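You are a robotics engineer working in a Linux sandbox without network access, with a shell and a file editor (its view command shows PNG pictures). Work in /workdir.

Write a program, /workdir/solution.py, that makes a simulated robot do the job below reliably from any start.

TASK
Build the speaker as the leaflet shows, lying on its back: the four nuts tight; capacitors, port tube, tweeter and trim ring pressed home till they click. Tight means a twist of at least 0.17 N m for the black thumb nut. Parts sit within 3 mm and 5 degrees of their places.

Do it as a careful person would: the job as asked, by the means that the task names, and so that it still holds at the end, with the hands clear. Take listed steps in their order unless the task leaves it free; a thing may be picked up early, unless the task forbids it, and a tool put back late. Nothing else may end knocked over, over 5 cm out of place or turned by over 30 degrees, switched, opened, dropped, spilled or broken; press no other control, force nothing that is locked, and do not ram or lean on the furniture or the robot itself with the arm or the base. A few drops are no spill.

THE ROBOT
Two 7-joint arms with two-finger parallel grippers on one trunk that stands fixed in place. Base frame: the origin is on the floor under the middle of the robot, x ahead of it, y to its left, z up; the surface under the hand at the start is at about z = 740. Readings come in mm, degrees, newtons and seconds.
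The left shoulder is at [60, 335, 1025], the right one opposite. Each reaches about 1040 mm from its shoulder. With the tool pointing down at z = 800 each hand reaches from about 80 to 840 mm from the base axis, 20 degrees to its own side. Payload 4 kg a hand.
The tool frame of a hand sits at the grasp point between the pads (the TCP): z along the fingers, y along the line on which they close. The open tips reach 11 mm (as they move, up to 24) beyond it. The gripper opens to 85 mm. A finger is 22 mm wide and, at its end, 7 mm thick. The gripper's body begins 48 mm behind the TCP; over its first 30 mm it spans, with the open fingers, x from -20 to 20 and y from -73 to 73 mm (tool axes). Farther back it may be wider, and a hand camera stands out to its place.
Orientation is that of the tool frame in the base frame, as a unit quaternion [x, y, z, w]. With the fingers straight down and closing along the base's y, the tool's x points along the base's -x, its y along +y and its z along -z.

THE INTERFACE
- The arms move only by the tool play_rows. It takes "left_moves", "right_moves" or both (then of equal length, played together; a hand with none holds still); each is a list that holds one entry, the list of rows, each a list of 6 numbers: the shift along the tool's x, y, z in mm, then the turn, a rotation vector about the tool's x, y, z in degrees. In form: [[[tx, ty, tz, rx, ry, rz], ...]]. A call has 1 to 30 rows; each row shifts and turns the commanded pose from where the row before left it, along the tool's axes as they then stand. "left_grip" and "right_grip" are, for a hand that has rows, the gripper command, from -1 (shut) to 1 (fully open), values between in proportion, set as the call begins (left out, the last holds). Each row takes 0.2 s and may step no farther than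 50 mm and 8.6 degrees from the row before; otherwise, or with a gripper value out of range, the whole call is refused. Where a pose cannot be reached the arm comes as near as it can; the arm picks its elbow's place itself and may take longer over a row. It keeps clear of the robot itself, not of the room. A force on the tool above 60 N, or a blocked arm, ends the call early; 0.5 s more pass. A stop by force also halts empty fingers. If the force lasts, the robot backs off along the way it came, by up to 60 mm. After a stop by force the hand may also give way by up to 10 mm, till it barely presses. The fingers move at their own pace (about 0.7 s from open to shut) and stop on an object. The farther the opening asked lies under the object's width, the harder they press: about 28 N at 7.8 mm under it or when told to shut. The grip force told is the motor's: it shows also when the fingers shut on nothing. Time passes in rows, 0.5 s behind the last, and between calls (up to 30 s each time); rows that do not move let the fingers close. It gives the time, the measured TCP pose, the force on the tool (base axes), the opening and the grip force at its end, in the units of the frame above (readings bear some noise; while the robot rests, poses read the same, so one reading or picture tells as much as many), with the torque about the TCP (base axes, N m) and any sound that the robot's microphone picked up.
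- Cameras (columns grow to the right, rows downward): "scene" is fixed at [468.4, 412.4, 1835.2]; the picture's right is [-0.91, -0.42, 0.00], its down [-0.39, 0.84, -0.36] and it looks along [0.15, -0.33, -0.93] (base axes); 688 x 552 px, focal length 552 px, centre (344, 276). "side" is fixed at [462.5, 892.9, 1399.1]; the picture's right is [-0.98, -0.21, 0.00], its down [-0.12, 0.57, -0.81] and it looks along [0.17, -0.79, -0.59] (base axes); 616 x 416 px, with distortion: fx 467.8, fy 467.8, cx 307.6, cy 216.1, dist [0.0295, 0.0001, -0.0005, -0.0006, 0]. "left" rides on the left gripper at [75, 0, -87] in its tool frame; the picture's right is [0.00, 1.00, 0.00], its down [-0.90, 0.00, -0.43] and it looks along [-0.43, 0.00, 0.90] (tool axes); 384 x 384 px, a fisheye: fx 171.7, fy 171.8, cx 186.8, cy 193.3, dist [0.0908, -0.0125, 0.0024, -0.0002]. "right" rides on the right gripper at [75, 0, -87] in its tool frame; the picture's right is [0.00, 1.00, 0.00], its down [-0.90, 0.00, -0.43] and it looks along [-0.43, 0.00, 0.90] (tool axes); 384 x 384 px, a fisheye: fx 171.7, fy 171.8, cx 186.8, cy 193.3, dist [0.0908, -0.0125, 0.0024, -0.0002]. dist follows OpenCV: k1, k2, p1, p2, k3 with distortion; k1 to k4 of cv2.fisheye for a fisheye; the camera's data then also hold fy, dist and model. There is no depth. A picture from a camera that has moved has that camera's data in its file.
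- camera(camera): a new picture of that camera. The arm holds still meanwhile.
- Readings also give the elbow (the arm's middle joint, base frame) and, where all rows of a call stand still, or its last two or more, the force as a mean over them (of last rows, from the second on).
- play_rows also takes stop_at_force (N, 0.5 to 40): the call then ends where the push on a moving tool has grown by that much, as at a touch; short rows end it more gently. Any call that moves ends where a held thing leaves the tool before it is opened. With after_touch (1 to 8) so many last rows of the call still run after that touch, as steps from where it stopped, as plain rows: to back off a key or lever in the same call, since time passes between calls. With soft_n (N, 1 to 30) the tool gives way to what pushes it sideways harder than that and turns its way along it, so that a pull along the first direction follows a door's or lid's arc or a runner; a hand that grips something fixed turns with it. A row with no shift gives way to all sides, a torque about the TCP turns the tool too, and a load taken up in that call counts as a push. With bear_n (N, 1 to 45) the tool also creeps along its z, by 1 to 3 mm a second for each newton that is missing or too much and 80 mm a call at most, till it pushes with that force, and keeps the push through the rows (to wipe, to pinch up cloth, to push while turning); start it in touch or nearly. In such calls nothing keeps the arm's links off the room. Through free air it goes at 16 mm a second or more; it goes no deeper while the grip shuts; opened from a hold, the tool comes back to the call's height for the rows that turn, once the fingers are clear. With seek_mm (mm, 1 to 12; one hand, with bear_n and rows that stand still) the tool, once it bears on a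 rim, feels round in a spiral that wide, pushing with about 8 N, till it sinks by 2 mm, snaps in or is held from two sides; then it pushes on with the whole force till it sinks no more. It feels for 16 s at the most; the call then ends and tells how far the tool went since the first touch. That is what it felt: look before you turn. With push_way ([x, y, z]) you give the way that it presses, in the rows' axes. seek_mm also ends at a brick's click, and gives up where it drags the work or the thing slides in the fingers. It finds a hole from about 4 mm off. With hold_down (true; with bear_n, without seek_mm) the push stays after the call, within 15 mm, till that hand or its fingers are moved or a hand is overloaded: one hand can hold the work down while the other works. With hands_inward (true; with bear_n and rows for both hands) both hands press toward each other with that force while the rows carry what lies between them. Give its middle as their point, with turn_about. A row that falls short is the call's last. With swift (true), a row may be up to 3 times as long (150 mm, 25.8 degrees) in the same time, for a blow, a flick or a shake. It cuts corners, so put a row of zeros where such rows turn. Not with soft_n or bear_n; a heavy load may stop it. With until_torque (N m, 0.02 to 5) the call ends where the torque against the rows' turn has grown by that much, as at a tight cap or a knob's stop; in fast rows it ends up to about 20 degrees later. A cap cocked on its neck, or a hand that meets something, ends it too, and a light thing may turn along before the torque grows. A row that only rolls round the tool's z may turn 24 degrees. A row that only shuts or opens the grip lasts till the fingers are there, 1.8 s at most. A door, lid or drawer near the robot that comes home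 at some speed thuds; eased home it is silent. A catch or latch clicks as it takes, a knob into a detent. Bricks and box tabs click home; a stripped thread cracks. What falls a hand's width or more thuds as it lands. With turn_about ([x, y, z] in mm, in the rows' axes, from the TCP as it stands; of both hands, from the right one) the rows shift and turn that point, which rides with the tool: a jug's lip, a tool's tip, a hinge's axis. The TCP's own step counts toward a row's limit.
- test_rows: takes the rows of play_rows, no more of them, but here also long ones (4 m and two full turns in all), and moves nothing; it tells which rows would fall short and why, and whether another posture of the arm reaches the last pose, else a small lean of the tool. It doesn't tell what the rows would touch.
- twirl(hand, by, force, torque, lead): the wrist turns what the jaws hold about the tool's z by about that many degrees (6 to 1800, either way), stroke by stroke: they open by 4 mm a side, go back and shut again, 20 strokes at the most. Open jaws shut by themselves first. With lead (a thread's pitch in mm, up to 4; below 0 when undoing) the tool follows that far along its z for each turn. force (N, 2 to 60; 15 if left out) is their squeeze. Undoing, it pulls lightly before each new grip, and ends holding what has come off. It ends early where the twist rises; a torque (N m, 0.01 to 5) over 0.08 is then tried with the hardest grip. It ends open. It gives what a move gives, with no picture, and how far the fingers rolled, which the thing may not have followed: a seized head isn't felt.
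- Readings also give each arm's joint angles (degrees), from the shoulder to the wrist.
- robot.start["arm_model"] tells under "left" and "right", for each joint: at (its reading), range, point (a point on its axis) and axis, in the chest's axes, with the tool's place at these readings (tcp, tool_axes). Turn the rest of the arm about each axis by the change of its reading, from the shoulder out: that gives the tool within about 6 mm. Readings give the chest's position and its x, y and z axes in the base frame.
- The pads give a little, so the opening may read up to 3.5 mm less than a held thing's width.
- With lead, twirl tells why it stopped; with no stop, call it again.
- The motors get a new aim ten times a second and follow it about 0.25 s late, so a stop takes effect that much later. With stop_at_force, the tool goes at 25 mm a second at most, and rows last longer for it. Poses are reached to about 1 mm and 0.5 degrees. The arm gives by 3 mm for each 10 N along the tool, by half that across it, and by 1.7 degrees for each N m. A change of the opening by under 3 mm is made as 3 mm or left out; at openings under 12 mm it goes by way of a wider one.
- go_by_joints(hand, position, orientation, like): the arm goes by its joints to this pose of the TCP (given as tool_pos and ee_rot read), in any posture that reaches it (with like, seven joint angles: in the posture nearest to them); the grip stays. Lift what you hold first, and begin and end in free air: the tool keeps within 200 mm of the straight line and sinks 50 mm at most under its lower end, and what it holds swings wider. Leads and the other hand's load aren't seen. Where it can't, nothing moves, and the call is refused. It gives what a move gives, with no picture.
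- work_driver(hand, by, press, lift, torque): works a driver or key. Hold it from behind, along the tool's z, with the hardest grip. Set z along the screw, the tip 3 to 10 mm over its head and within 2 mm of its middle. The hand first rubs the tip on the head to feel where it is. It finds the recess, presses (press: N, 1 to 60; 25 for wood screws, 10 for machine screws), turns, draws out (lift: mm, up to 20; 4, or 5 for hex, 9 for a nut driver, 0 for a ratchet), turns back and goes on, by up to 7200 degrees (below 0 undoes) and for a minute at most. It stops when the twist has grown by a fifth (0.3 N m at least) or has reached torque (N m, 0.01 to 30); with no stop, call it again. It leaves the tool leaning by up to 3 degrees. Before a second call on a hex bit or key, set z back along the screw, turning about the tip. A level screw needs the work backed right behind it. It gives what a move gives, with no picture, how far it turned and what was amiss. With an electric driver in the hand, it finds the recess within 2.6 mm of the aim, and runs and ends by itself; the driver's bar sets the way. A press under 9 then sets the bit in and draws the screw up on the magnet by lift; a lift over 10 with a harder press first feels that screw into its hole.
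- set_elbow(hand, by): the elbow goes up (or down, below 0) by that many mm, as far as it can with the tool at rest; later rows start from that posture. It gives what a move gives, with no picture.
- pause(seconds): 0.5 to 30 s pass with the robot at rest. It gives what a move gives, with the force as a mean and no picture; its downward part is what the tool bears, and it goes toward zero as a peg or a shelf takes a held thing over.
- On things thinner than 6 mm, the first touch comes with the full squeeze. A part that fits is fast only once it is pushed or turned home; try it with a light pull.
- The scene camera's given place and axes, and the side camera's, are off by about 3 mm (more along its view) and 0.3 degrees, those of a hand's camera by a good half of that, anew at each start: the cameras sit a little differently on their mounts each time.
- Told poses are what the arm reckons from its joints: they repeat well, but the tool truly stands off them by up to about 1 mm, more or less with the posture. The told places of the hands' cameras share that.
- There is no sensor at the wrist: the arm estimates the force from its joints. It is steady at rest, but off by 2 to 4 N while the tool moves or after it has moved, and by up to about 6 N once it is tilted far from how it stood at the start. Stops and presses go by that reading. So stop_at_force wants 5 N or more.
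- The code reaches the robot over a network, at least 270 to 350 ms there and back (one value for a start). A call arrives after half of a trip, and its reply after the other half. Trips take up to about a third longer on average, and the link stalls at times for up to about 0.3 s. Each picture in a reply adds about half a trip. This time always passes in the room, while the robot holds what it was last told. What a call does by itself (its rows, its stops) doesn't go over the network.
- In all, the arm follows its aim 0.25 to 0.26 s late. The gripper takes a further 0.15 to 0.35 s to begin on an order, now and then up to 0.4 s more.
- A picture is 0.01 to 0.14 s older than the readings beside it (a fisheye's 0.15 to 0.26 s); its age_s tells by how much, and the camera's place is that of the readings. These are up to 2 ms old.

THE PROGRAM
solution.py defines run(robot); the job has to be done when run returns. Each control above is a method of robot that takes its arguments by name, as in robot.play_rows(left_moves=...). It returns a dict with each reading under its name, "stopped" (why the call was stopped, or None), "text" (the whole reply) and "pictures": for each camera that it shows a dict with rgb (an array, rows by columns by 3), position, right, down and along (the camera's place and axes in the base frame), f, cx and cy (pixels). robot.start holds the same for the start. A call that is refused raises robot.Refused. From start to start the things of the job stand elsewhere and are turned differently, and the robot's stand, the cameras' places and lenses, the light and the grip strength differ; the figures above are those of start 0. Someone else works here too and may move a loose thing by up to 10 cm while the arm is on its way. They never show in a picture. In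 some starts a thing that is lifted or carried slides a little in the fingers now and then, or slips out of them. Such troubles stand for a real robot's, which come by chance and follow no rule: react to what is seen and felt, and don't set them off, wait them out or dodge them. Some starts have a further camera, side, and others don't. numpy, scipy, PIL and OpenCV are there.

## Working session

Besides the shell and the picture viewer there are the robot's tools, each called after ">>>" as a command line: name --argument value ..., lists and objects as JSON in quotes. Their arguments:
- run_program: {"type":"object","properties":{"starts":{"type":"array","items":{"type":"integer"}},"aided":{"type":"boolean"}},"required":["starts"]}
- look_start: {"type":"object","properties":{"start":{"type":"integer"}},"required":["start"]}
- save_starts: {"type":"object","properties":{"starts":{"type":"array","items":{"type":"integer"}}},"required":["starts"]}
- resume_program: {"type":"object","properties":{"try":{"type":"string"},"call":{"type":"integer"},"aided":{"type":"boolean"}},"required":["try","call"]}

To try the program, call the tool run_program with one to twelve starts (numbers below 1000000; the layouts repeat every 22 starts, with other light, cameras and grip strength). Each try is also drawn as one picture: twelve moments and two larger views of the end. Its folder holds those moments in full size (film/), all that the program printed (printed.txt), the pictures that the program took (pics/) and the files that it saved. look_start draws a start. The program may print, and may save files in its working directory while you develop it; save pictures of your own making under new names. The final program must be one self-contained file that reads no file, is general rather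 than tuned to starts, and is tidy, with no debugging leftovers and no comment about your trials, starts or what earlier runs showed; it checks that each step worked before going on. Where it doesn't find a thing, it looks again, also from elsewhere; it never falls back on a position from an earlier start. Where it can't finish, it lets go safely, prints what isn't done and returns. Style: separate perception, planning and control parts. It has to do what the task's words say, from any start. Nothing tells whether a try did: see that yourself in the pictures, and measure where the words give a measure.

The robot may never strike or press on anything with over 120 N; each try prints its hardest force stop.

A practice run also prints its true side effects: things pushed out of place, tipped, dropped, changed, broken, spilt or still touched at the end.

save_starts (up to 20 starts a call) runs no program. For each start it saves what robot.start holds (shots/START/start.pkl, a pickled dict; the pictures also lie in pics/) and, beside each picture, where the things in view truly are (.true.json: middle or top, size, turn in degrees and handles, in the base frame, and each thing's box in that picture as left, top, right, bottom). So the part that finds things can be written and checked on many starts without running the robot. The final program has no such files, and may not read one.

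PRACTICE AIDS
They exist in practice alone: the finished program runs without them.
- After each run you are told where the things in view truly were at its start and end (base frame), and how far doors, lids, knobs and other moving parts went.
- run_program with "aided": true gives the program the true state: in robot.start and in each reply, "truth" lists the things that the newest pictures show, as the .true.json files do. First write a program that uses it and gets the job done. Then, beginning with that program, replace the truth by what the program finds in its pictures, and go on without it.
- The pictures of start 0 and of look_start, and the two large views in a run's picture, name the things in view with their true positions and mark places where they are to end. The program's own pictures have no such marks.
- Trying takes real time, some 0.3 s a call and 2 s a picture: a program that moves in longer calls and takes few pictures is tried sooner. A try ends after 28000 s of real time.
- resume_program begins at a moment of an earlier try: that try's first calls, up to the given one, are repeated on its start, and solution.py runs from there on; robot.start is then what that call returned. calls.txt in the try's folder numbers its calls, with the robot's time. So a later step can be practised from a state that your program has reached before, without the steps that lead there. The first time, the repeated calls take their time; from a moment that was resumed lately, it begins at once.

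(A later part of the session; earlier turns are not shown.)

```bash
cd /workdir; ps aux | grep -E "python|t51" | head; cat src/5_job.py
```

```text
agent    22766  0.0  0.0   4320  2656 ?        S    00:56   0:00 grep -E python|t51
# ======================================================================================
# The job
# ======================================================================================

STEPS = (
    ('board', 'cabinet', (60, 0, 13)),
    *(('capacitor', 'board', (*at, 2)) for at in SOCKETS),
    ('coil', 'board', (*POST, 2)),
    *(('pad', 'cabinet', (-55, 27 * s, 9)) for s in SIGNS),
    ('brace', 'cabinet', (BRACE_SLOT, 0, 40)),
    *(('dowel', 'cabinet', (*at, 55)) for at in DOWEL_HOLES),
    ('baffle', 'cabinet', (0, 0, 75)),
    *(('nut', 'baffle', (*at, 12)) for at in STUDS),
    ('tweeter', 'baffle', (*TWEETER_HOLE, -11)),
    ('port', 'baffle', (*PORT_HOLE, -33)),
    ('woofer', 'baffle', (*WOOFER_HOLE, -32.5)),
    ('ring', 'baffle', (*WOOFER_HOLE, 12)),
)
CLICKING = ('capacitor', 'tweeter', 'port', 'ring')
PRESS_FORCES = (28, 34, 40, 45)
NUT_PITCH, NUT_TORQUE = 1.0, 0.28
SLIDE = 7  # a part may have slid nearly this far down the fingers unseen
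TOLERANCE = 2.5
WHIMS = (0, 0, 60, -60, 30, 110, -110, -30, 0, 60)  # one for each attempt at a step


class Job:
    """Takes the leaflet's steps in turn and checks each one."""

    def __init__(self, robot):
        self.arms = [Arm(robot, 'left'), Arm(robot, 'right')]
        self.bench = Bench()
        self.planner = Planner(self.arms, self.bench)
        self.lost = []

    @property
    def clicked(self):
        return any(arm.clicked for arm in self.arms)

    # ---- moving about

    def cross(self, arm, goal, opening=None):
        """Goes to a pose over everything in between. A hand that leans far is set upright while it turns."""
        width, ends = round(arm.opening if opening is None else opening), (arm.aim, goal)
        if arm.tangled or (any(map(leans_far, ends)) and length(turn_of(inv(goal) @ arm.aim)) > 15):
            here, there = (self.planner.aloft(arm, pose) for pose in ends)
            arm.follow(self.planner.path(arm, here, width), settle=2, opening=opening)
            if arm.tangled:
                arm.untangle([there, here, arm.reach.home])
            arm.go(there)
        arm.go_along(self.planner.path(arm, goal, width), opening)

    def park(self, arm):
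        if not arm.parked:
            self.cross(arm, arm.reach.home)
            arm.parked = True

    def travel(self, arm, goal, opening=None):
        """Goes to a pose with the other arm out of the way."""
        self.park(next(other for other in self.arms if other is not arm))
        arm.parked = False
        self.cross(arm, goal, opening)

    def look_from(self, eye):
        arm, tool = self.planner.viewpoint(eye, [arm for arm in self.arms if not arm.load])
        self.travel(arm, tool, 85)
        return arm.look()

    # ---- finding things

    def overview(self, arm):
        """Pictures of the arm's own half of the table."""
        views, side = [], arm.reach.outward
        for x, y, z, heading, lean in ((690, 470, 980, -90, 0), (760, 300, 960, 0, 20), (600, 330, 980, 0, 0)):
            self.travel(arm, shift(x, y * side, z) @ pointing(heading * side, lean), 85)
            views.append(arm.look())
        return views

    def look_over_table(self):
        return [self.look_from(eye) for eye in table_grid(((600, 900), (-420, 500)), 220, TABLE + 260).reshape(-1, 3)]

    def look_round(self, spot):
        return [self.look_from([*apply(turn(z=angle), [70, 0, 0])[:2] + spot[:2], TABLE + 260]) for angle in (180, 60, -60)]

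    def look_closely(self, arm, spot, height):
        views = []
        for tool in self.planner.circle(arm, spot, height):
            self.travel(arm, tool, 85)
            views.append(arm.look())
        return views

    def calibrate(self, arm):
        cabinet = self.bench.first('cabinet')
        views = self.look_closely(arm, cabinet.middle, TABLE + 145)
        calibrate_mount(cabinet, views, [])
        settle_way_round(cabinet, views, [])
        mount = calibrate_mount(cabinet, views, [])
        print('  calibrated', round(match(cabinet, views, []), 2))  # DEV
        if match(cabinet, views, []) < PLAIN:
            raise Setback('the cabinet is not found')
        arm.mount = mount

    def survey(self):
        """Finds the cabinet and all the parts."""
        seen = [self.overview(arm) for arm in self.arms]
        views = seen[0] + seen[1]
        self.bench.things = [cabinet for _, cabinet in detect('cabinet', views, [], 1)]
        for arm, own in zip(self.arms, seen):
            self.calibrate(arm)
            for view in own:
                view.set_mount(arm.mount)
        missing = self.bench.take_stock(views) and self.bench.take_stock(self.look_over_table())
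        if missing:
            raise Setback('not found: ' + ', '.join(missing))
        self.planner.mark_table()

    def inspect(self, guess, haunts, scene):
        """Looks closely at how a thing lies near a guessed place: (merit, thing)."""
        arm = min((arm for arm in self.arms if not arm.load), key=lambda arm: length(guess.middle - arm.reach.shoulder))
        views = self.look_closely(arm, guess.middle, guess.points[:, 2].max() + 25 + guess.shape.size / 2)
        return examine(guess, haunts, views, scene)

    def hunt(self, thing, views, scene, area):
        """Looks closely at the places where the views suggest the thing; gives the best find, or None.

        A place counts for less each time that the thing was missed there; the longer it takes, the less will do."""
        finds = []
        for promise, guess in guesses(thing, views, scene, area):
            merit, found = self.inspect(guess, thing.haunts, scene)
            if merit > LIKELY - 0.01 * len(thing.blanks) and not found.clashes(scene, 6):
                finds.append((merit + 0.4 * (promise - 1) - 0.1 * thing.misses_at(found.middle), found))
            else:
                thing.blanks.append(guess.middle)
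            if finds and finds[-1][0] > CERTAIN:
                break
        return max(finds, key=lambda find: find[0])[1] if finds else None

    def locate(self, thing):
        """Finds a thing again that has been moved or has fallen."""
        bench = self.bench
        whole = thing is bench.work
        riders = [bench.first('cabinet'), *bench.fitted] if whole else [t for t in bench.things if t.host is thing]
        self.planner.caution = 0 if whole else np.clip(2 * (thing.shape.height - 30), 0, 55)
        scene, views = bench.without(thing, *riders), self.look_round(thing.middle)
        found = (self.hunt(thing, views, scene, around(thing.middle, 140 + thing.shape.size))
                 or self.hunt(thing, views + self.look_over_table(), scene, SEARCH_AREA))
        if not found:
            raise Setback(f'the {thing.kind} cannot be found')
        print('  found', thing.kind, found.middle.round(), round(found.tilt), 'was', thing.middle.round())  # DEV
        self.planner.caution = 0
        if whole:
            bench.move_work(found.pose)
        else:
            thing.put_at(found.pose)

    def sight_part(self, arm, part):
        """Updates the pose of a loose part from close by. A dowel hardly shows, so its holder is looked at."""
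        target = part.host if part.host is self.bench.first('holder') else part
        before = target.pose
        for aside in (0, 45):
            if aside:
                self.travel(arm, arm.reach.drawn_in(shift(z=40) @ arm.aim @ shift(-aside), 10))
            views = [arm.look()]
            quality = track(target, views, self.bench.things, 2 if target.kind == 'dowel' else 6)
            print('  sight', target.kind, round(quality, 2), (target.pose - before)[:2, 3].round(1))  # DEV
            if quality > SEEN or quality + resemblance(target, views, self.bench.without(target)) / 2 > PLAIN:
                return
            target.pose = before
            if target.kind == 'dowel':
                return
        raise Lost(target)

    def sight_work(self, arm, host):
        """Updates the poses of the speaker, of the part of it that is worked on, and of what the arm holds."""
        view = arm.look()
        if arm.load:
            track_load(arm.load, view, self.bench.things, arm.pose, arm.opening)
        if not self.bench.track_work(view):
            raise Lost(self.bench.work)
        if host.kind == 'board':
            before = host.local
            if refine(host, [view], self.bench.things, leeway(0.5, 0.3, 0, 0.5)) < SEEN:
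                host.local = before
        return view

    # ---- handling parts

    def pick(self, move):
        arm, part, hold, tool = move.arm, move.part, move.hold, move.taking
        up = way_out(tool)
        above = (part.points[:, 2].max() - apply(tool, hand_points(hold.width))[:, 2].min() + 6) * up / up[2]
        back = turn(z=heading_of(tool))[:2, 0] * -max(20, 55 * tool[2, 0])
        self.travel(arm, self.planner.raised(shift(*back, 28) @ shift(*above) @ tool, hold.gape), hold.gape)
        self.sight_part(arm, part)
        tool = move.taking
        arm.go_along(self.planner.approach(arm, shift(*above) @ tool))
        if arm.feel_down(tool, 5, 7, up) and arm.miss(tool) > 3:
            raise Setback(f'the fingers met something over the {part.kind}')
        arm.grip(0)
        rolled = part.kind == 'pad' and not part.rest and 3.5 < hold.width - arm.opening < 8
        if abs(arm.opening - hold.width) > 3.5 and not rolled:
            print('  missed', arm.opening)  # DEV
            arm.grip(hold.gape)
            raise Lost(part)
        arm.take_on(move)
        if rolled:
            self.set_down(arm, self.planner.aside(move))
            raise Lost(part, 'lies on its side')

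    def let_go(self, arm, host):
        part = arm.unload(host)
        arm.grip(arm.move.hold.release)
        arm.rise(max(45, part.points[:, 2].max() + 35 - arm.pose[2, 3]))

    def set_down(self, arm, goal):
        """Puts the held part down. If it has swung further than the hand can make up for, it is left to settle."""
        part, tool = arm.load, goal @ arm.move.grasp
        self.travel(arm, shift(z=40) @ tool)
        track_load(part, arm.look(), self.bench.things, arm.pose, arm.opening)
        if self.planner.can_place(arm, goal, 90):
            tool = goal @ inv(part.local)
        arm.feel_down(shift(z=-1.5) @ tool, 4)
        self.let_go(arm, None)
        part.put_at(goal)

    def make_ready(self, part, seat):
        """Frees a part, rights it and brings it within reach as need be; gives the move to its seat."""
        for _ in range(8):
            toppled, move = part.rest, self.planner.next_move(part, seat)
            if not move:
                break
            if move.final:
                return move
            print('  relay', move.part.kind, move.part.rest, move.arm.side, move.goal[:3, 3].round(), [round(np.degrees(np.arcsin((p @ move.grasp)[2, 0]))) for p in (move.part.pose, move.goal)])  # DEV
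            self.pick(move)
            self.set_down(move.arm, move.goal)
            if toppled and not part.rest and part.kind in ('board', 'capacitor'):
                self.locate(part)  # The one has tipped over by itself, the other may stand on its wrong end.
        raise Setback(f'no hand can take the {part.kind} where it lies')

    def insert(self, arm, host, goal):
        """Lowers the held part to its goal, a pose in the host's frame; True if it went as deep as expected."""
        part, hold = arm.load, HOLDS[arm.load.kind]

        def tool(height):
            return shift(z=height) @ host.pose @ goal @ inv(part.local)

        def gap():
            return part.pose[2, 3] - (host.pose @ goal)[2, 3]

        def home():
            print('  gap', round(gap(), 1), (part.pose - host.pose @ goal)[:2, 3].round(1))  # DEV
            return self.clicked or gap() < {'nut': hold.entry - 0.8, 'ring': hold.drop + SLIDE}.get(part.kind, hold.drop + 2.2)

        def sight():
            self.sight_work(arm, host)
            off_axis = part.kind == 'nut' and (length(part.local[:2, 3]) > 1.8 or part.local[2, 2] > -0.998)
            if off_axis or not self.planner.can_place(arm, host.pose @ goal, 12, hold.drop):
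                raise Setback(f'the {part.kind} has shifted in the fingers')

        near = hold.entry + 13
        hover = max(near, TABLE + 90 - (host.pose @ goal)[2, 3])
        self.travel(arm, tool(hover))
        if hover > near + 20:
            sight()
            arm.go(tool(near), 20)
        for attempt in range(3):
            sight()
            arm.feel_down(tool(hold.drop or -2))
            if not (part.shape.repeats or part.kind == 'nut' or home()):
                arm.seek(26 if part.kind == 'capacitor' else 10, 3 + attempt)
            for radius in (1.2, 1.9, 2.6):
                if home():
                    return True
                before = gap()
                arm.jiggle(radius if gap() > SLIDE else 0.6)
                if hold.entry > 2 * SLIDE - 1 and before - 1 < gap() < SLIDE:
                    return home()
            if home():
                return True
            arm.rise(near - gap())
        raise Setback(f'the {part.kind} would not go in')

    def tighten(self, arm, host):
        """Runs the held nut down its stud until the twist holds twice over."""
        arm.roll(120, NUT_PITCH)
        nut = arm.unload(host)
        if FAST: return arm.grip(32), arm.rise(45)  # DEV
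        for _ in range(10):
            rolled = arm.twirl(by=1080, torque=NUT_TORQUE, lead=NUT_PITCH)
            print('  twirl', rolled, arm.stopped[:30], arm.pose[:3, 3].round(1))  # DEV
            if 'torque' in arm.stopped and rolled < 45:
                arm.rise(45)
                return
        raise Lost(nut)

    def press(self, part, force, attempt=0):
        """Presses a part down if need be; tells how high it stands over where it should."""
        hold, plan = HOLDS[part.kind], self.planner.press(part, attempt)
        if not plan:
            raise Setback(f'no hand can press on the {part.kind}')
        arm, stance = plan[0], inv(part.pose) @ plan[1]
        self.travel(arm, shift(z=max(hold.entry, 15) + 10) @ part.pose @ stance, hold.stance)
        if part.kind != 'ring':
            self.sight_work(arm, part.host)
        elif not self.looks_seated(arm, part) and not part.misses_at(part.middle):
            raise Lost(part)
        tool = part.pose @ stance
        arm.feel_down(shift(z=-5) @ tool)
        proud = arm.pose[2, 3] - tool[2, 3]
        print('  touch', part.kind, round(proud, 1))  # DEV
        if (-TOLERANCE if part.kind in CLICKING else TOLERANCE) < proud < hold.drop + SLIDE:
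            arm.bear(force)
            proud = max(arm.pose[2, 3] - tool[2, 3], 0)
            print('  pressed', (arm.pose - tool)[:3, 3].round(1), arm.clicked)  # DEV
        arm.rise(20)
        return proud

    def looks_seated(self, arm, part):
        view, seat = self.sight_work(arm, part.host), part.local
        quality = track(part, [view], self.bench.things, 3)
        print('  seated', part.kind, round(quality, 2), (part.local - seat)[:2, 3].round(1))  # DEV
        plain = quality > PLAIN and length((part.local - seat)[:3, 3]) < 2
        if not (plain and part.kind == 'board'):
            part.local = seat
        return plain

    def lies_flat(self, part):
        """Foam is too soft to be gauged by touch, so it is looked at from all sides."""
        merit, seen = self.inspect(Thing(part.kind, part.pose), [], self.bench.without(part))
        print('  flat', round(merit, 2), (seen.middle - part.middle).round(1), round(seen.tilt))  # DEV
        return merit > LIKELY and seen.lies_at(part.pose, TOLERANCE)

    def click_home(self, part):
        """Presses a part ever harder until it has been heard to click."""
        for attempt, force in enumerate(PRESS_FORCES):
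            if self.clicked:
                return
            proud = self.press(part, force, attempt)
            if not self.clicked and not -TOLERANCE < proud < SLIDE:
                raise Lost(part)
        if not self.clicked:
            raise Lost(part, 'does not click')

    def draw_near(self):
        """Slides the speaker by its baffle to where the hands can turn every nut."""
        pull, baffle = self.planner.pull(), self.bench.work
        move = pull is not None and self.planner.move(baffle, [pull @ baffle.pose])
        if move:
            print('  pull', pull[:2, 3])  # DEV
            arm, hold = move.arm, HOLDS['baffle']
            self.travel(arm, shift(z=40) @ baffle.pose @ move.grasp, hold.gape)
            self.sight_work(arm, baffle)
            if not arm.feel_down(baffle.pose @ move.grasp, 5, 7):
                arm.grip(0)
                arm.go(pull @ arm.aim, 4)
                self.bench.move_work(pull @ baffle.pose)
                arm.grip(hold.release)
            arm.rise(60)
            self.sight_work(arm, baffle)

    def fit(self, part, host, seat, afresh):
        """Gets a part to its seat, a pose in the host's frame, fastens it there and checks it by sight or touch.

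        A part that seems to lie there already is only checked, unless it is to be put in afresh."""
        nut, sure = part.kind == 'nut', False
        if nut:
            self.draw_near()
        there = part.lies_at(host.pose @ seat, HOLDS['nut'].entry if nut else 3.5)
        if nut or afresh or not there:
            move = self.make_ready(part, host.pose @ seat)
            arm, goal = move.arm, inv(host.pose) @ move.goal
            self.pick(move)
            sure = (nut and there) or self.insert(arm, host, goal)
            (self.tighten if nut else self.let_go)(arm, host)
        part.host, part.local = host, seat
        if FAST and nut: return  # DEV
        if part.kind in CLICKING:
            self.click_home(part)
        elif part.kind == 'pad':
            if not self.lies_flat(part):
                raise Lost(part)
        elif not (sure and self.looks_seated(arm, part)) and abs(self.press(part, 8)) > TOLERANCE:
            raise Lost(part)

    # ---- keeping at it

    def recover(self):
        """Gets the hands clear and empty, and finds what was lost."""
        for arm in self.arms:
            if not arm.parked and arm.pose[2, 3] < ALOFT - 45:
                arm.rise(45)
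        while self.lost:
            self.locate(self.lost[0])
            del self.lost[0]
        for arm in self.arms:
            if arm.load:
                self.set_down(arm, arm.taken_from)

    def persist(self, task):
        """Tries a task, which is told the number of the attempt, until it succeeds."""
        for attempt, whim in enumerate(WHIMS):
            self.planner.whim = whim
            try:
                if attempt:
                    self.recover()
                return task(attempt)
            except Setback as setback:
                print('SETBACK', setback)  # DEV
                if attempt == len(WHIMS) - 1:
                    raise
                if isinstance(setback, Lost) and setback.thing not in self.lost:
                    self.lost.append(setback.thing)
                    setback.thing.blanks.append(setback.thing.middle)

    def step(self, kind, host, place):
        host, seat = self.bench.first(host), shift(*place)
        loose = [t for t in self.bench.things if t.kind == kind and t not in self.bench.fitted]
        part = (max if kind == 'nut' else min)(loose, key=lambda t: length(t.middle - host.middle))
        part.haunts += [part.pose, host.pose @ seat]
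        for arm in self.arms:
            arm.clicked = False
        self.persist(lambda attempt: self.fit(part, host, seat, afresh=attempt % 2 == 0 and not self.clicked))
        self.bench.fitted.append(part)

    def withdraw(self):
        """Puts down what is still held and takes both hands away from the table."""
        self.lost = []
        for arm in sorted(self.arms, key=lambda arm: not arm.load):
            if arm.load:
                self.set_down(arm, arm.taken_from)
            self.park(arm)


def run(robot):
    job, done = Job(robot), 0
    try:
        job.persist(lambda _: job.survey())
        for step in STEPS:
            job.step(*step)
            done += 1
        print('The speaker is built.')
    except Setback as setback:
        print(f'Stopped: {setback}. Not fitted:', ', '.join(kind for kind, _, _ in STEPS[done:]))
    try:
        job.persist(lambda _: job.withdraw())
    except Setback as setback:
        print(f'The hands are not clear: {setback}.')
```

```bash
cd /workdir; cat src/4_control.py; cat dev/t51.py; cat dev/t54.py; ls /tmp/cases
```

```text
# ======================================================================================
# Control
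# ======================================================================================

STILL = [0.0] * 6
TOUCH_FORCE = 5
EASY_POSTURE = [10, 45, 0, 75, 0, 60, 0]
GIVE = 0.85  # mm by which the commanded pose sinks below the tool for each newton that it bears on


class Setback(Exception):
    """A step did not go as planned; it may be tried again."""


class Lost(Setback):
    """A thing has to be looked for again."""

    def __init__(self, thing, trouble='is not where it should be'):
        super().__init__(f'the {thing.kind} {trouble}')
        self.thing = thing


class Arm:
    """One arm with its gripper and camera. pose is where the tool is, aim where it was told to be."""

    def __init__(self, robot, side):
        self.robot, self.side = robot, side
        self.reach = Reach(robot.start, side)
        self.mount = np.eye(4)
        self.load = self.move = self.taken_from = None
        self.parked = self.clicked = self.tangled = False
        self.read(robot.start)
        self.aim = self.pose

    def ask(self, control, **arguments):
        try:
            reply = getattr(self.robot, control)(**arguments)
        except self.robot.Refused as refusal:
            self.aim = self.pose
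            raise Setback(f'the robot refused: {refusal}') from refusal
        self.clicked |= any(sound in str(reply.get('heard')) for sound in ('snap', 'click'))
        return reply

    def read(self, reply):
        self.pose = shift(*reply[self.side + '_tool_pos'])
        self.pose[:3, :3] = Rotation.from_quat(reply[self.side + '_ee_rot']).as_matrix()
        self.force = np.array(reply[self.side + '_force'])
        self.opening = reply[self.side + '_opening']
        self.stopped = reply.get('stopped') or ''
        self.tangled |= reply[self.side + '_joint angles'][5] < 0 and not leans_far(self.pose)

    def play(self, rows, opening=None, **options):
        if opening is not None:
            options[self.side + '_grip'] = float(opening / 42.5 - 1)
        for k in range(0, len(rows), 30):
            options[self.side + '_moves'] = [np.array(rows[k:k + 30], float).tolist()]
            self.read(self.ask('play_rows', **options))
            if self.stopped:
                self.aim = self.pose
                break
        if self.load and ('left the tool' in self.stopped or self.opening < 3):
            raise Lost(self.unload(None))

    def take_on(self, move):
        """The fingers have shut on the part of this move, which has lined up with them."""
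        part = move.part
        self.load, self.move, self.taken_from = part, move, part.pose
        part.haunts.append(part.pose)
        part.blanks.clear()
        part.ride_on(self)
        local = canted(move.cant, move.hold) @ part.local
        part.local = shift(y=-apply(local @ move.grasp, [0, 0, fingertip(move.hold.width)])[1]) @ local
        part.shape = SHAPES.get('held ' + part.kind, part.shape)

    def unload(self, host):
        part, self.load = self.load, None
        part.shape = SHAPES[part.kind]
        part.ride_on(host)
        return part

    def follow(self, poses, settle=0, **options):
        steps = [inv(a) @ b for a, b in zip([self.aim] + poses, poses)]
        self.aim = poses[-1]
        self.play([np.r_[s[:3, 3], turn_of(s)] for s in steps] + [STILL] * settle, **options)

    def miss(self, goal):
        return length((self.pose - goal)[:3, 3]) + 2 * length(turn_of(inv(goal) @ self.pose))

    def go_along(self, poses, opening=None):
        """Moves through free air and checks that the tool got there."""
        self.follow(poses, settle=2, opening=opening)
        if self.stopped:
            raise Setback(f'the {self.side} arm was stopped on its way')
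        if 3 < self.miss(poses[-1]) < 40:
            self.aim = self.pose
            self.follow(straight_path(self.reach, self.aim, poses[-1], 20), settle=2)
        if self.miss(poses[-1]) > 6:
            self.aim, self.tangled = self.pose, True
            raise Setback(f'the {self.side} arm fell short')
        self.aim = self.reach.between(self.aim, self.pose, [0.5])[0]

    def go(self, goal, pace=30, opening=None):
        self.go_along(straight_path(self.reach, self.aim, goal, pace), opening)

    def feel_down(self, goal, pace=3, force=TOUCH_FORCE, up=UP):
        """Lines up over the goal and goes down to it; True if it touched something first."""
        over = shift(*up * max(self.aim[2, 3] - goal[2, 3] - 1, 0) / up[2]) @ goal
        path = straight_path(self.reach, self.aim, over, pace) + straight_path(self.reach, over, goal, pace)
        self.follow(path, stop_at_force=force)
        return bool(self.stopped)

    def rise(self, height):
        """Straight up, by as much of the height as the arm can reach."""
        while height > 10 and self.reach.spare(shift(z=height) @ self.pose) < 2:
            height -= 5
        self.follow(straight_path(self.reach, self.aim, shift(z=height) @ self.pose, 48), settle=2)
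        self.aim = self.pose

    def grip(self, opening):
        self.play([STILL], opening)

    def bear(self, force, rows=(STILL,) * 10, **options):
        """Presses straight down while it plays the rows."""
        self.play(rows, bear_n=force, push_way=(-self.aim[2, :3]).tolist(), **options)
        if not self.stopped:
            self.aim = shift(z=-GIVE * max(self.force[2], 0)) @ self.pose

    def seek(self, force, width):
        """Feels round for the hole that the held part stands on the rim of, and presses it in."""
        self.bear(force, [STILL] * 2, seek_mm=width)

    def jiggle(self, radius):
        """Rubs once round a small circle with a light push, keeping the hand's bearing."""
        ring = [(0, 0, 0), *(radius * turn(z=angle)[:3, 0] for angle in range(0, 361, 30)), (0, 0, 0)]
        self.bear(TOUCH_FORCE, [np.r_[step @ self.aim[:3, :3], 0, 0, 0] for step in np.diff(ring, axis=0)] + [STILL] * 8)

    def roll(self, angle, lead):
        """Turns what is held about the tool's axis, following a thread."""
        count = int(abs(angle) / 20)
        self.follow([self.aim @ shift(z=lead * a / 360) @ turn(z=a) for a in np.linspace(0, angle, count + 1)[1:]])

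    def twirl(self, **options):
        """Turns a nut stroke by stroke; gives how far the fingers rolled."""
        reply = self.ask('twirl', hand=self.side, **options)
        self.read(reply)
        self.aim = self.pose
        return reply['fingers rolled']

    def untangle(self, goals):
        """Goes by the joints into an easy posture, at the first of these poses in free air that allows it."""
        for goal in goals:
            self.tangled = False
            try:
                self.read(self.ask('go_by_joints', hand=self.side, position=goal[:3, 3].tolist(), like=EASY_POSTURE,
                                   orientation=Rotation.from_matrix(goal[:3, :3]).as_quat().tolist()))
            except Setback:
                continue
            self.aim = self.pose
            if not self.tangled:
                break

    def look(self):
        return View(self.ask('camera', camera=self.side)['pictures'][self.side], self.pose, self.opening, self.mount)


from cases import *
import lib
lib.print=lambda *a:None
ALL=len(sys.argv)>2
for c in cases(sys.argv[1]):
    if not c.true: continue
    sh=c.thing.shape;sc=c.scene;t0=time.time()
    groups=[c.views[k:k+4] for k in (3,7,11) if len(c.views)>=k+4];mid=lambda G:np.mean([v.tool[:2,3] for v in G],0)
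    M,G=zip(*guesses(c.thing,c.views[:3],sc,around(c.thing.middle,140+sh.size)));out=[str(np.round(M,2)),str([round(length(g.middle-c.at)) for g in G])]
    for W in groups if ALL else [min(groups,key=lambda W:length(mid(W)-c.at[:2]))]:
        g=min(G,key=lambda g:length(g.middle[:2]-mid(W)))
        if length(g.middle[:2]-mid(W))>(40 if ALL else 120): g=Thing(g.kind,shift(*mid(W),Relief(sc,4).under(mid(W))))
        m,t=examine(g,[],W,sc);out.append('%s %.2f off %.0f t%.0f ex %.2f res %.2f%s |'%('T' if length(t.middle-c.at)<8 else 'F',m,length(t.middle-c.at),t.tilt,exactness(t,W,sc),resemblance(t,W,sc),' clash'*t.clashes(sc,6)))
    print(c.name,c.true.get('tilt'),*out,'%.0fs'%(time.time()-t0),flush=True)
from stuck import *
ims=[]
for r,n,job,part in each():
    P=job.planner;cab=job.bench.first('cabinet');L=inv(cab.pose)@part.pose;others=job.bench.without(part)
    print(r.name,'local',apply(inv(cab.pose),part.middle).round(),'z-axis',L[:3,2].round(2),'x-axis',L[:3,0].round(2),'rest',part.rest)
    for rest in range(max(part.rest-1,0),part.rest+1):
        O=pinches(part,rest);T=list(P.takings(part,O));cl=[clearance(apply(part.pose@g,hand_points(h.gape)),others) for _,h,g,_ in O]
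        print('  rest',rest,len(O),'takings',len(T),'best clearance',np.round(max(cl,default=-99),1),'handy',len(P.handy_poses(part,rest)))
    ims+=[zoom(r.view(k),[part],others,half=60,size=300) for k in sorted(r.cams(n-36,n),key=lambda k:length(r.view(k).eye-part.middle))[:4]]
save('a.png',grid(ims,4))
baffle_017_21_305.pkl
baffle_017_25_363.pkl
baffle_022_58_607.pkl
baffle_022_62_375.pkl
baffle_022_63_601.pkl
baffle_022_64_673.pkl
baffle_022_65_451.pkl
baffle_024_56_370.pkl
baffle_024_59_327.pkl
baffle_024_62_481.pkl
baffle_024_66_444.pkl
baffle_024_69_363.pkl
board_017_25_38.pkl
board_019_47_58.pkl
board_022_58_38.pkl
board_022_60_38.pkl
board_022_61_38.pkl
board_022_65_38.pkl
brace_017_17_292.pkl
brace_017_24_236.pkl
brace_017_25_237.pkl
brace_019_44_149.pkl
brace_022_56_242.pkl
brace_022_59_287.pkl
brace_022_63_307.pkl
brace_022_65_250.pkl
capacitor_017_17_118.pkl
capacitor_017_17_52.pkl
capacitor_017_20_108.pkl
capacitor_017_20_72.pkl
capacitor_017_21_118.pkl
capacitor_017_21_52.pkl
capacitor_017_23_132.pkl
capacitor_017_23_52.pkl
capacitor_017_24_52.pkl
capacitor_017_25_73.pkl
capacitor_017_36_52.pkl
capacitor_022_56_70.pkl
capacitor_022_58_130.pkl
capacitor_022_58_209.pkl
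capacitor_022_58_77.pkl
capacitor_022_59_85.pkl
capacitor_022_60_129.pkl
capacitor_022_63_64.pkl
capacitor_022_64_64.pkl
capacitor_022_65_86.pkl
coil_017_17_196.pkl
coil_017_24_142.pkl
coil_019_44_77.pkl
coil_022_58_284.pkl
coil_022_58_306.pkl
coil_022_59_160.pkl
coil_022_61_99.pkl
coil_022_62_77.pkl
coil_022_63_122.pkl
dowel_017_17_370.pkl
dowel_017_17_440.pkl
dowel_017_21_226.pkl
dowel_017_24_304.pkl
dowel_017_25_285.pkl
dowel_022_56_1016.pkl
dowel_022_56_282.pkl
dowel_022_56_625.pkl
dowel_022_58_461.pkl
dowel_022_59_413.pkl
dowel_022_60_314.pkl
dowel_022_61_190.pkl
dowel_022_62_194.pkl
dowel_022_62_287.pkl
dowel_022_63_381.pkl
dowel_022_64_211.pkl
dowel_022_65_284.pkl
dowel_022_65_358.pkl
dowel_024_56_227.pkl
dowel_024_56_272.pkl
dowel_024_58_222.pkl
dowel_024_59_218.pkl
dowel_024_59_275.pkl
dowel_024_62_172.pkl
dowel_024_62_239.pkl
dowel_024_62_314.pkl
dowel_024_62_404.pkl
dowel_024_67_202.pkl
dowel_024_67_286.pkl
dowel_024_67_353.pkl
dowel_024_68_170.pkl
dowel_024_69_285.pkl
nut_017_17_531.pkl
nut_017_17_565.pkl
nut_017_17_609.pkl
nut_017_17_698.pkl
nut_017_21_341.pkl
nut_017_21_385.pkl
nut_017_24_436.pkl
nut_017_24_528.pkl
nut_017_24_569.pkl
nut_017_24_629.pkl
nut_017_24_677.pkl
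nut_017_25_421.pkl
nut_019_52_243.pkl
nut_019_54_246.pkl
nut_022_56_1114.pkl
nut_022_59_486.pkl
nut_022_59_519.pkl
nut_022_59_581.pkl
nut_022_60_449.pkl
nut_022_61_476.pkl
nut_022_61_520.pkl
nut_022_61_578.pkl
nut_022_63_645.pkl
nut_022_63_790.pkl
nut_024_58_342.pkl
nut_024_62_556.pkl
pad_017_17_251.pkl
pad_017_24_194.pkl
pad_017_25_176.pkl
pad_022_56_132.pkl
pad_022_58_363.pkl
pad_022_58_389.pkl
pad_022_59_195.pkl
pad_022_63_179.pkl
pad_022_63_264.pkl
pad_022_64_132.pkl
pad_022_65_206.pkl
pad_024_56_92.pkl
pad_024_58_112.pkl
pad_024_59_162.pkl
pad_024_59_90.pkl
pad_024_66_138.pkl
pad_024_66_91.pkl
pad_024_67_116.pkl
pad_024_67_91.pkl
pad_024_69_212.pkl
pad_024_69_91.pkl
port_017_17_803.pkl
port_024_62_606.pkl
ring_017_25_578.pkl
ring_022_61_707.pkl
tweeter_017_17_765.pkl
tweeter_017_24_770.pkl
tweeter_017_25_513.pkl
tweeter_022_56_1172.pkl
tweeter_022_59_665.pkl
tweeter_022_60_482.pkl
tweeter_022_61_642.pkl
tweeter_022_63_1158.pkl
tweeter_024_58_456.pkl
woofer_022_56_1224.pkl
woofer_022_56_1261.pkl
woofer_022_60_581.pkl
woofer_022_63_1212.pkl
woofer_024_56_500.pkl
woofer_024_58_507.pkl
woofer_024_58_528.pkl
woofer_024_59_455.pkl
woofer_024_66_563.pkl
woofer_024_67_555.pkl
woofer_024_67_576.pkl
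woofer_024_69_485.pkl
```

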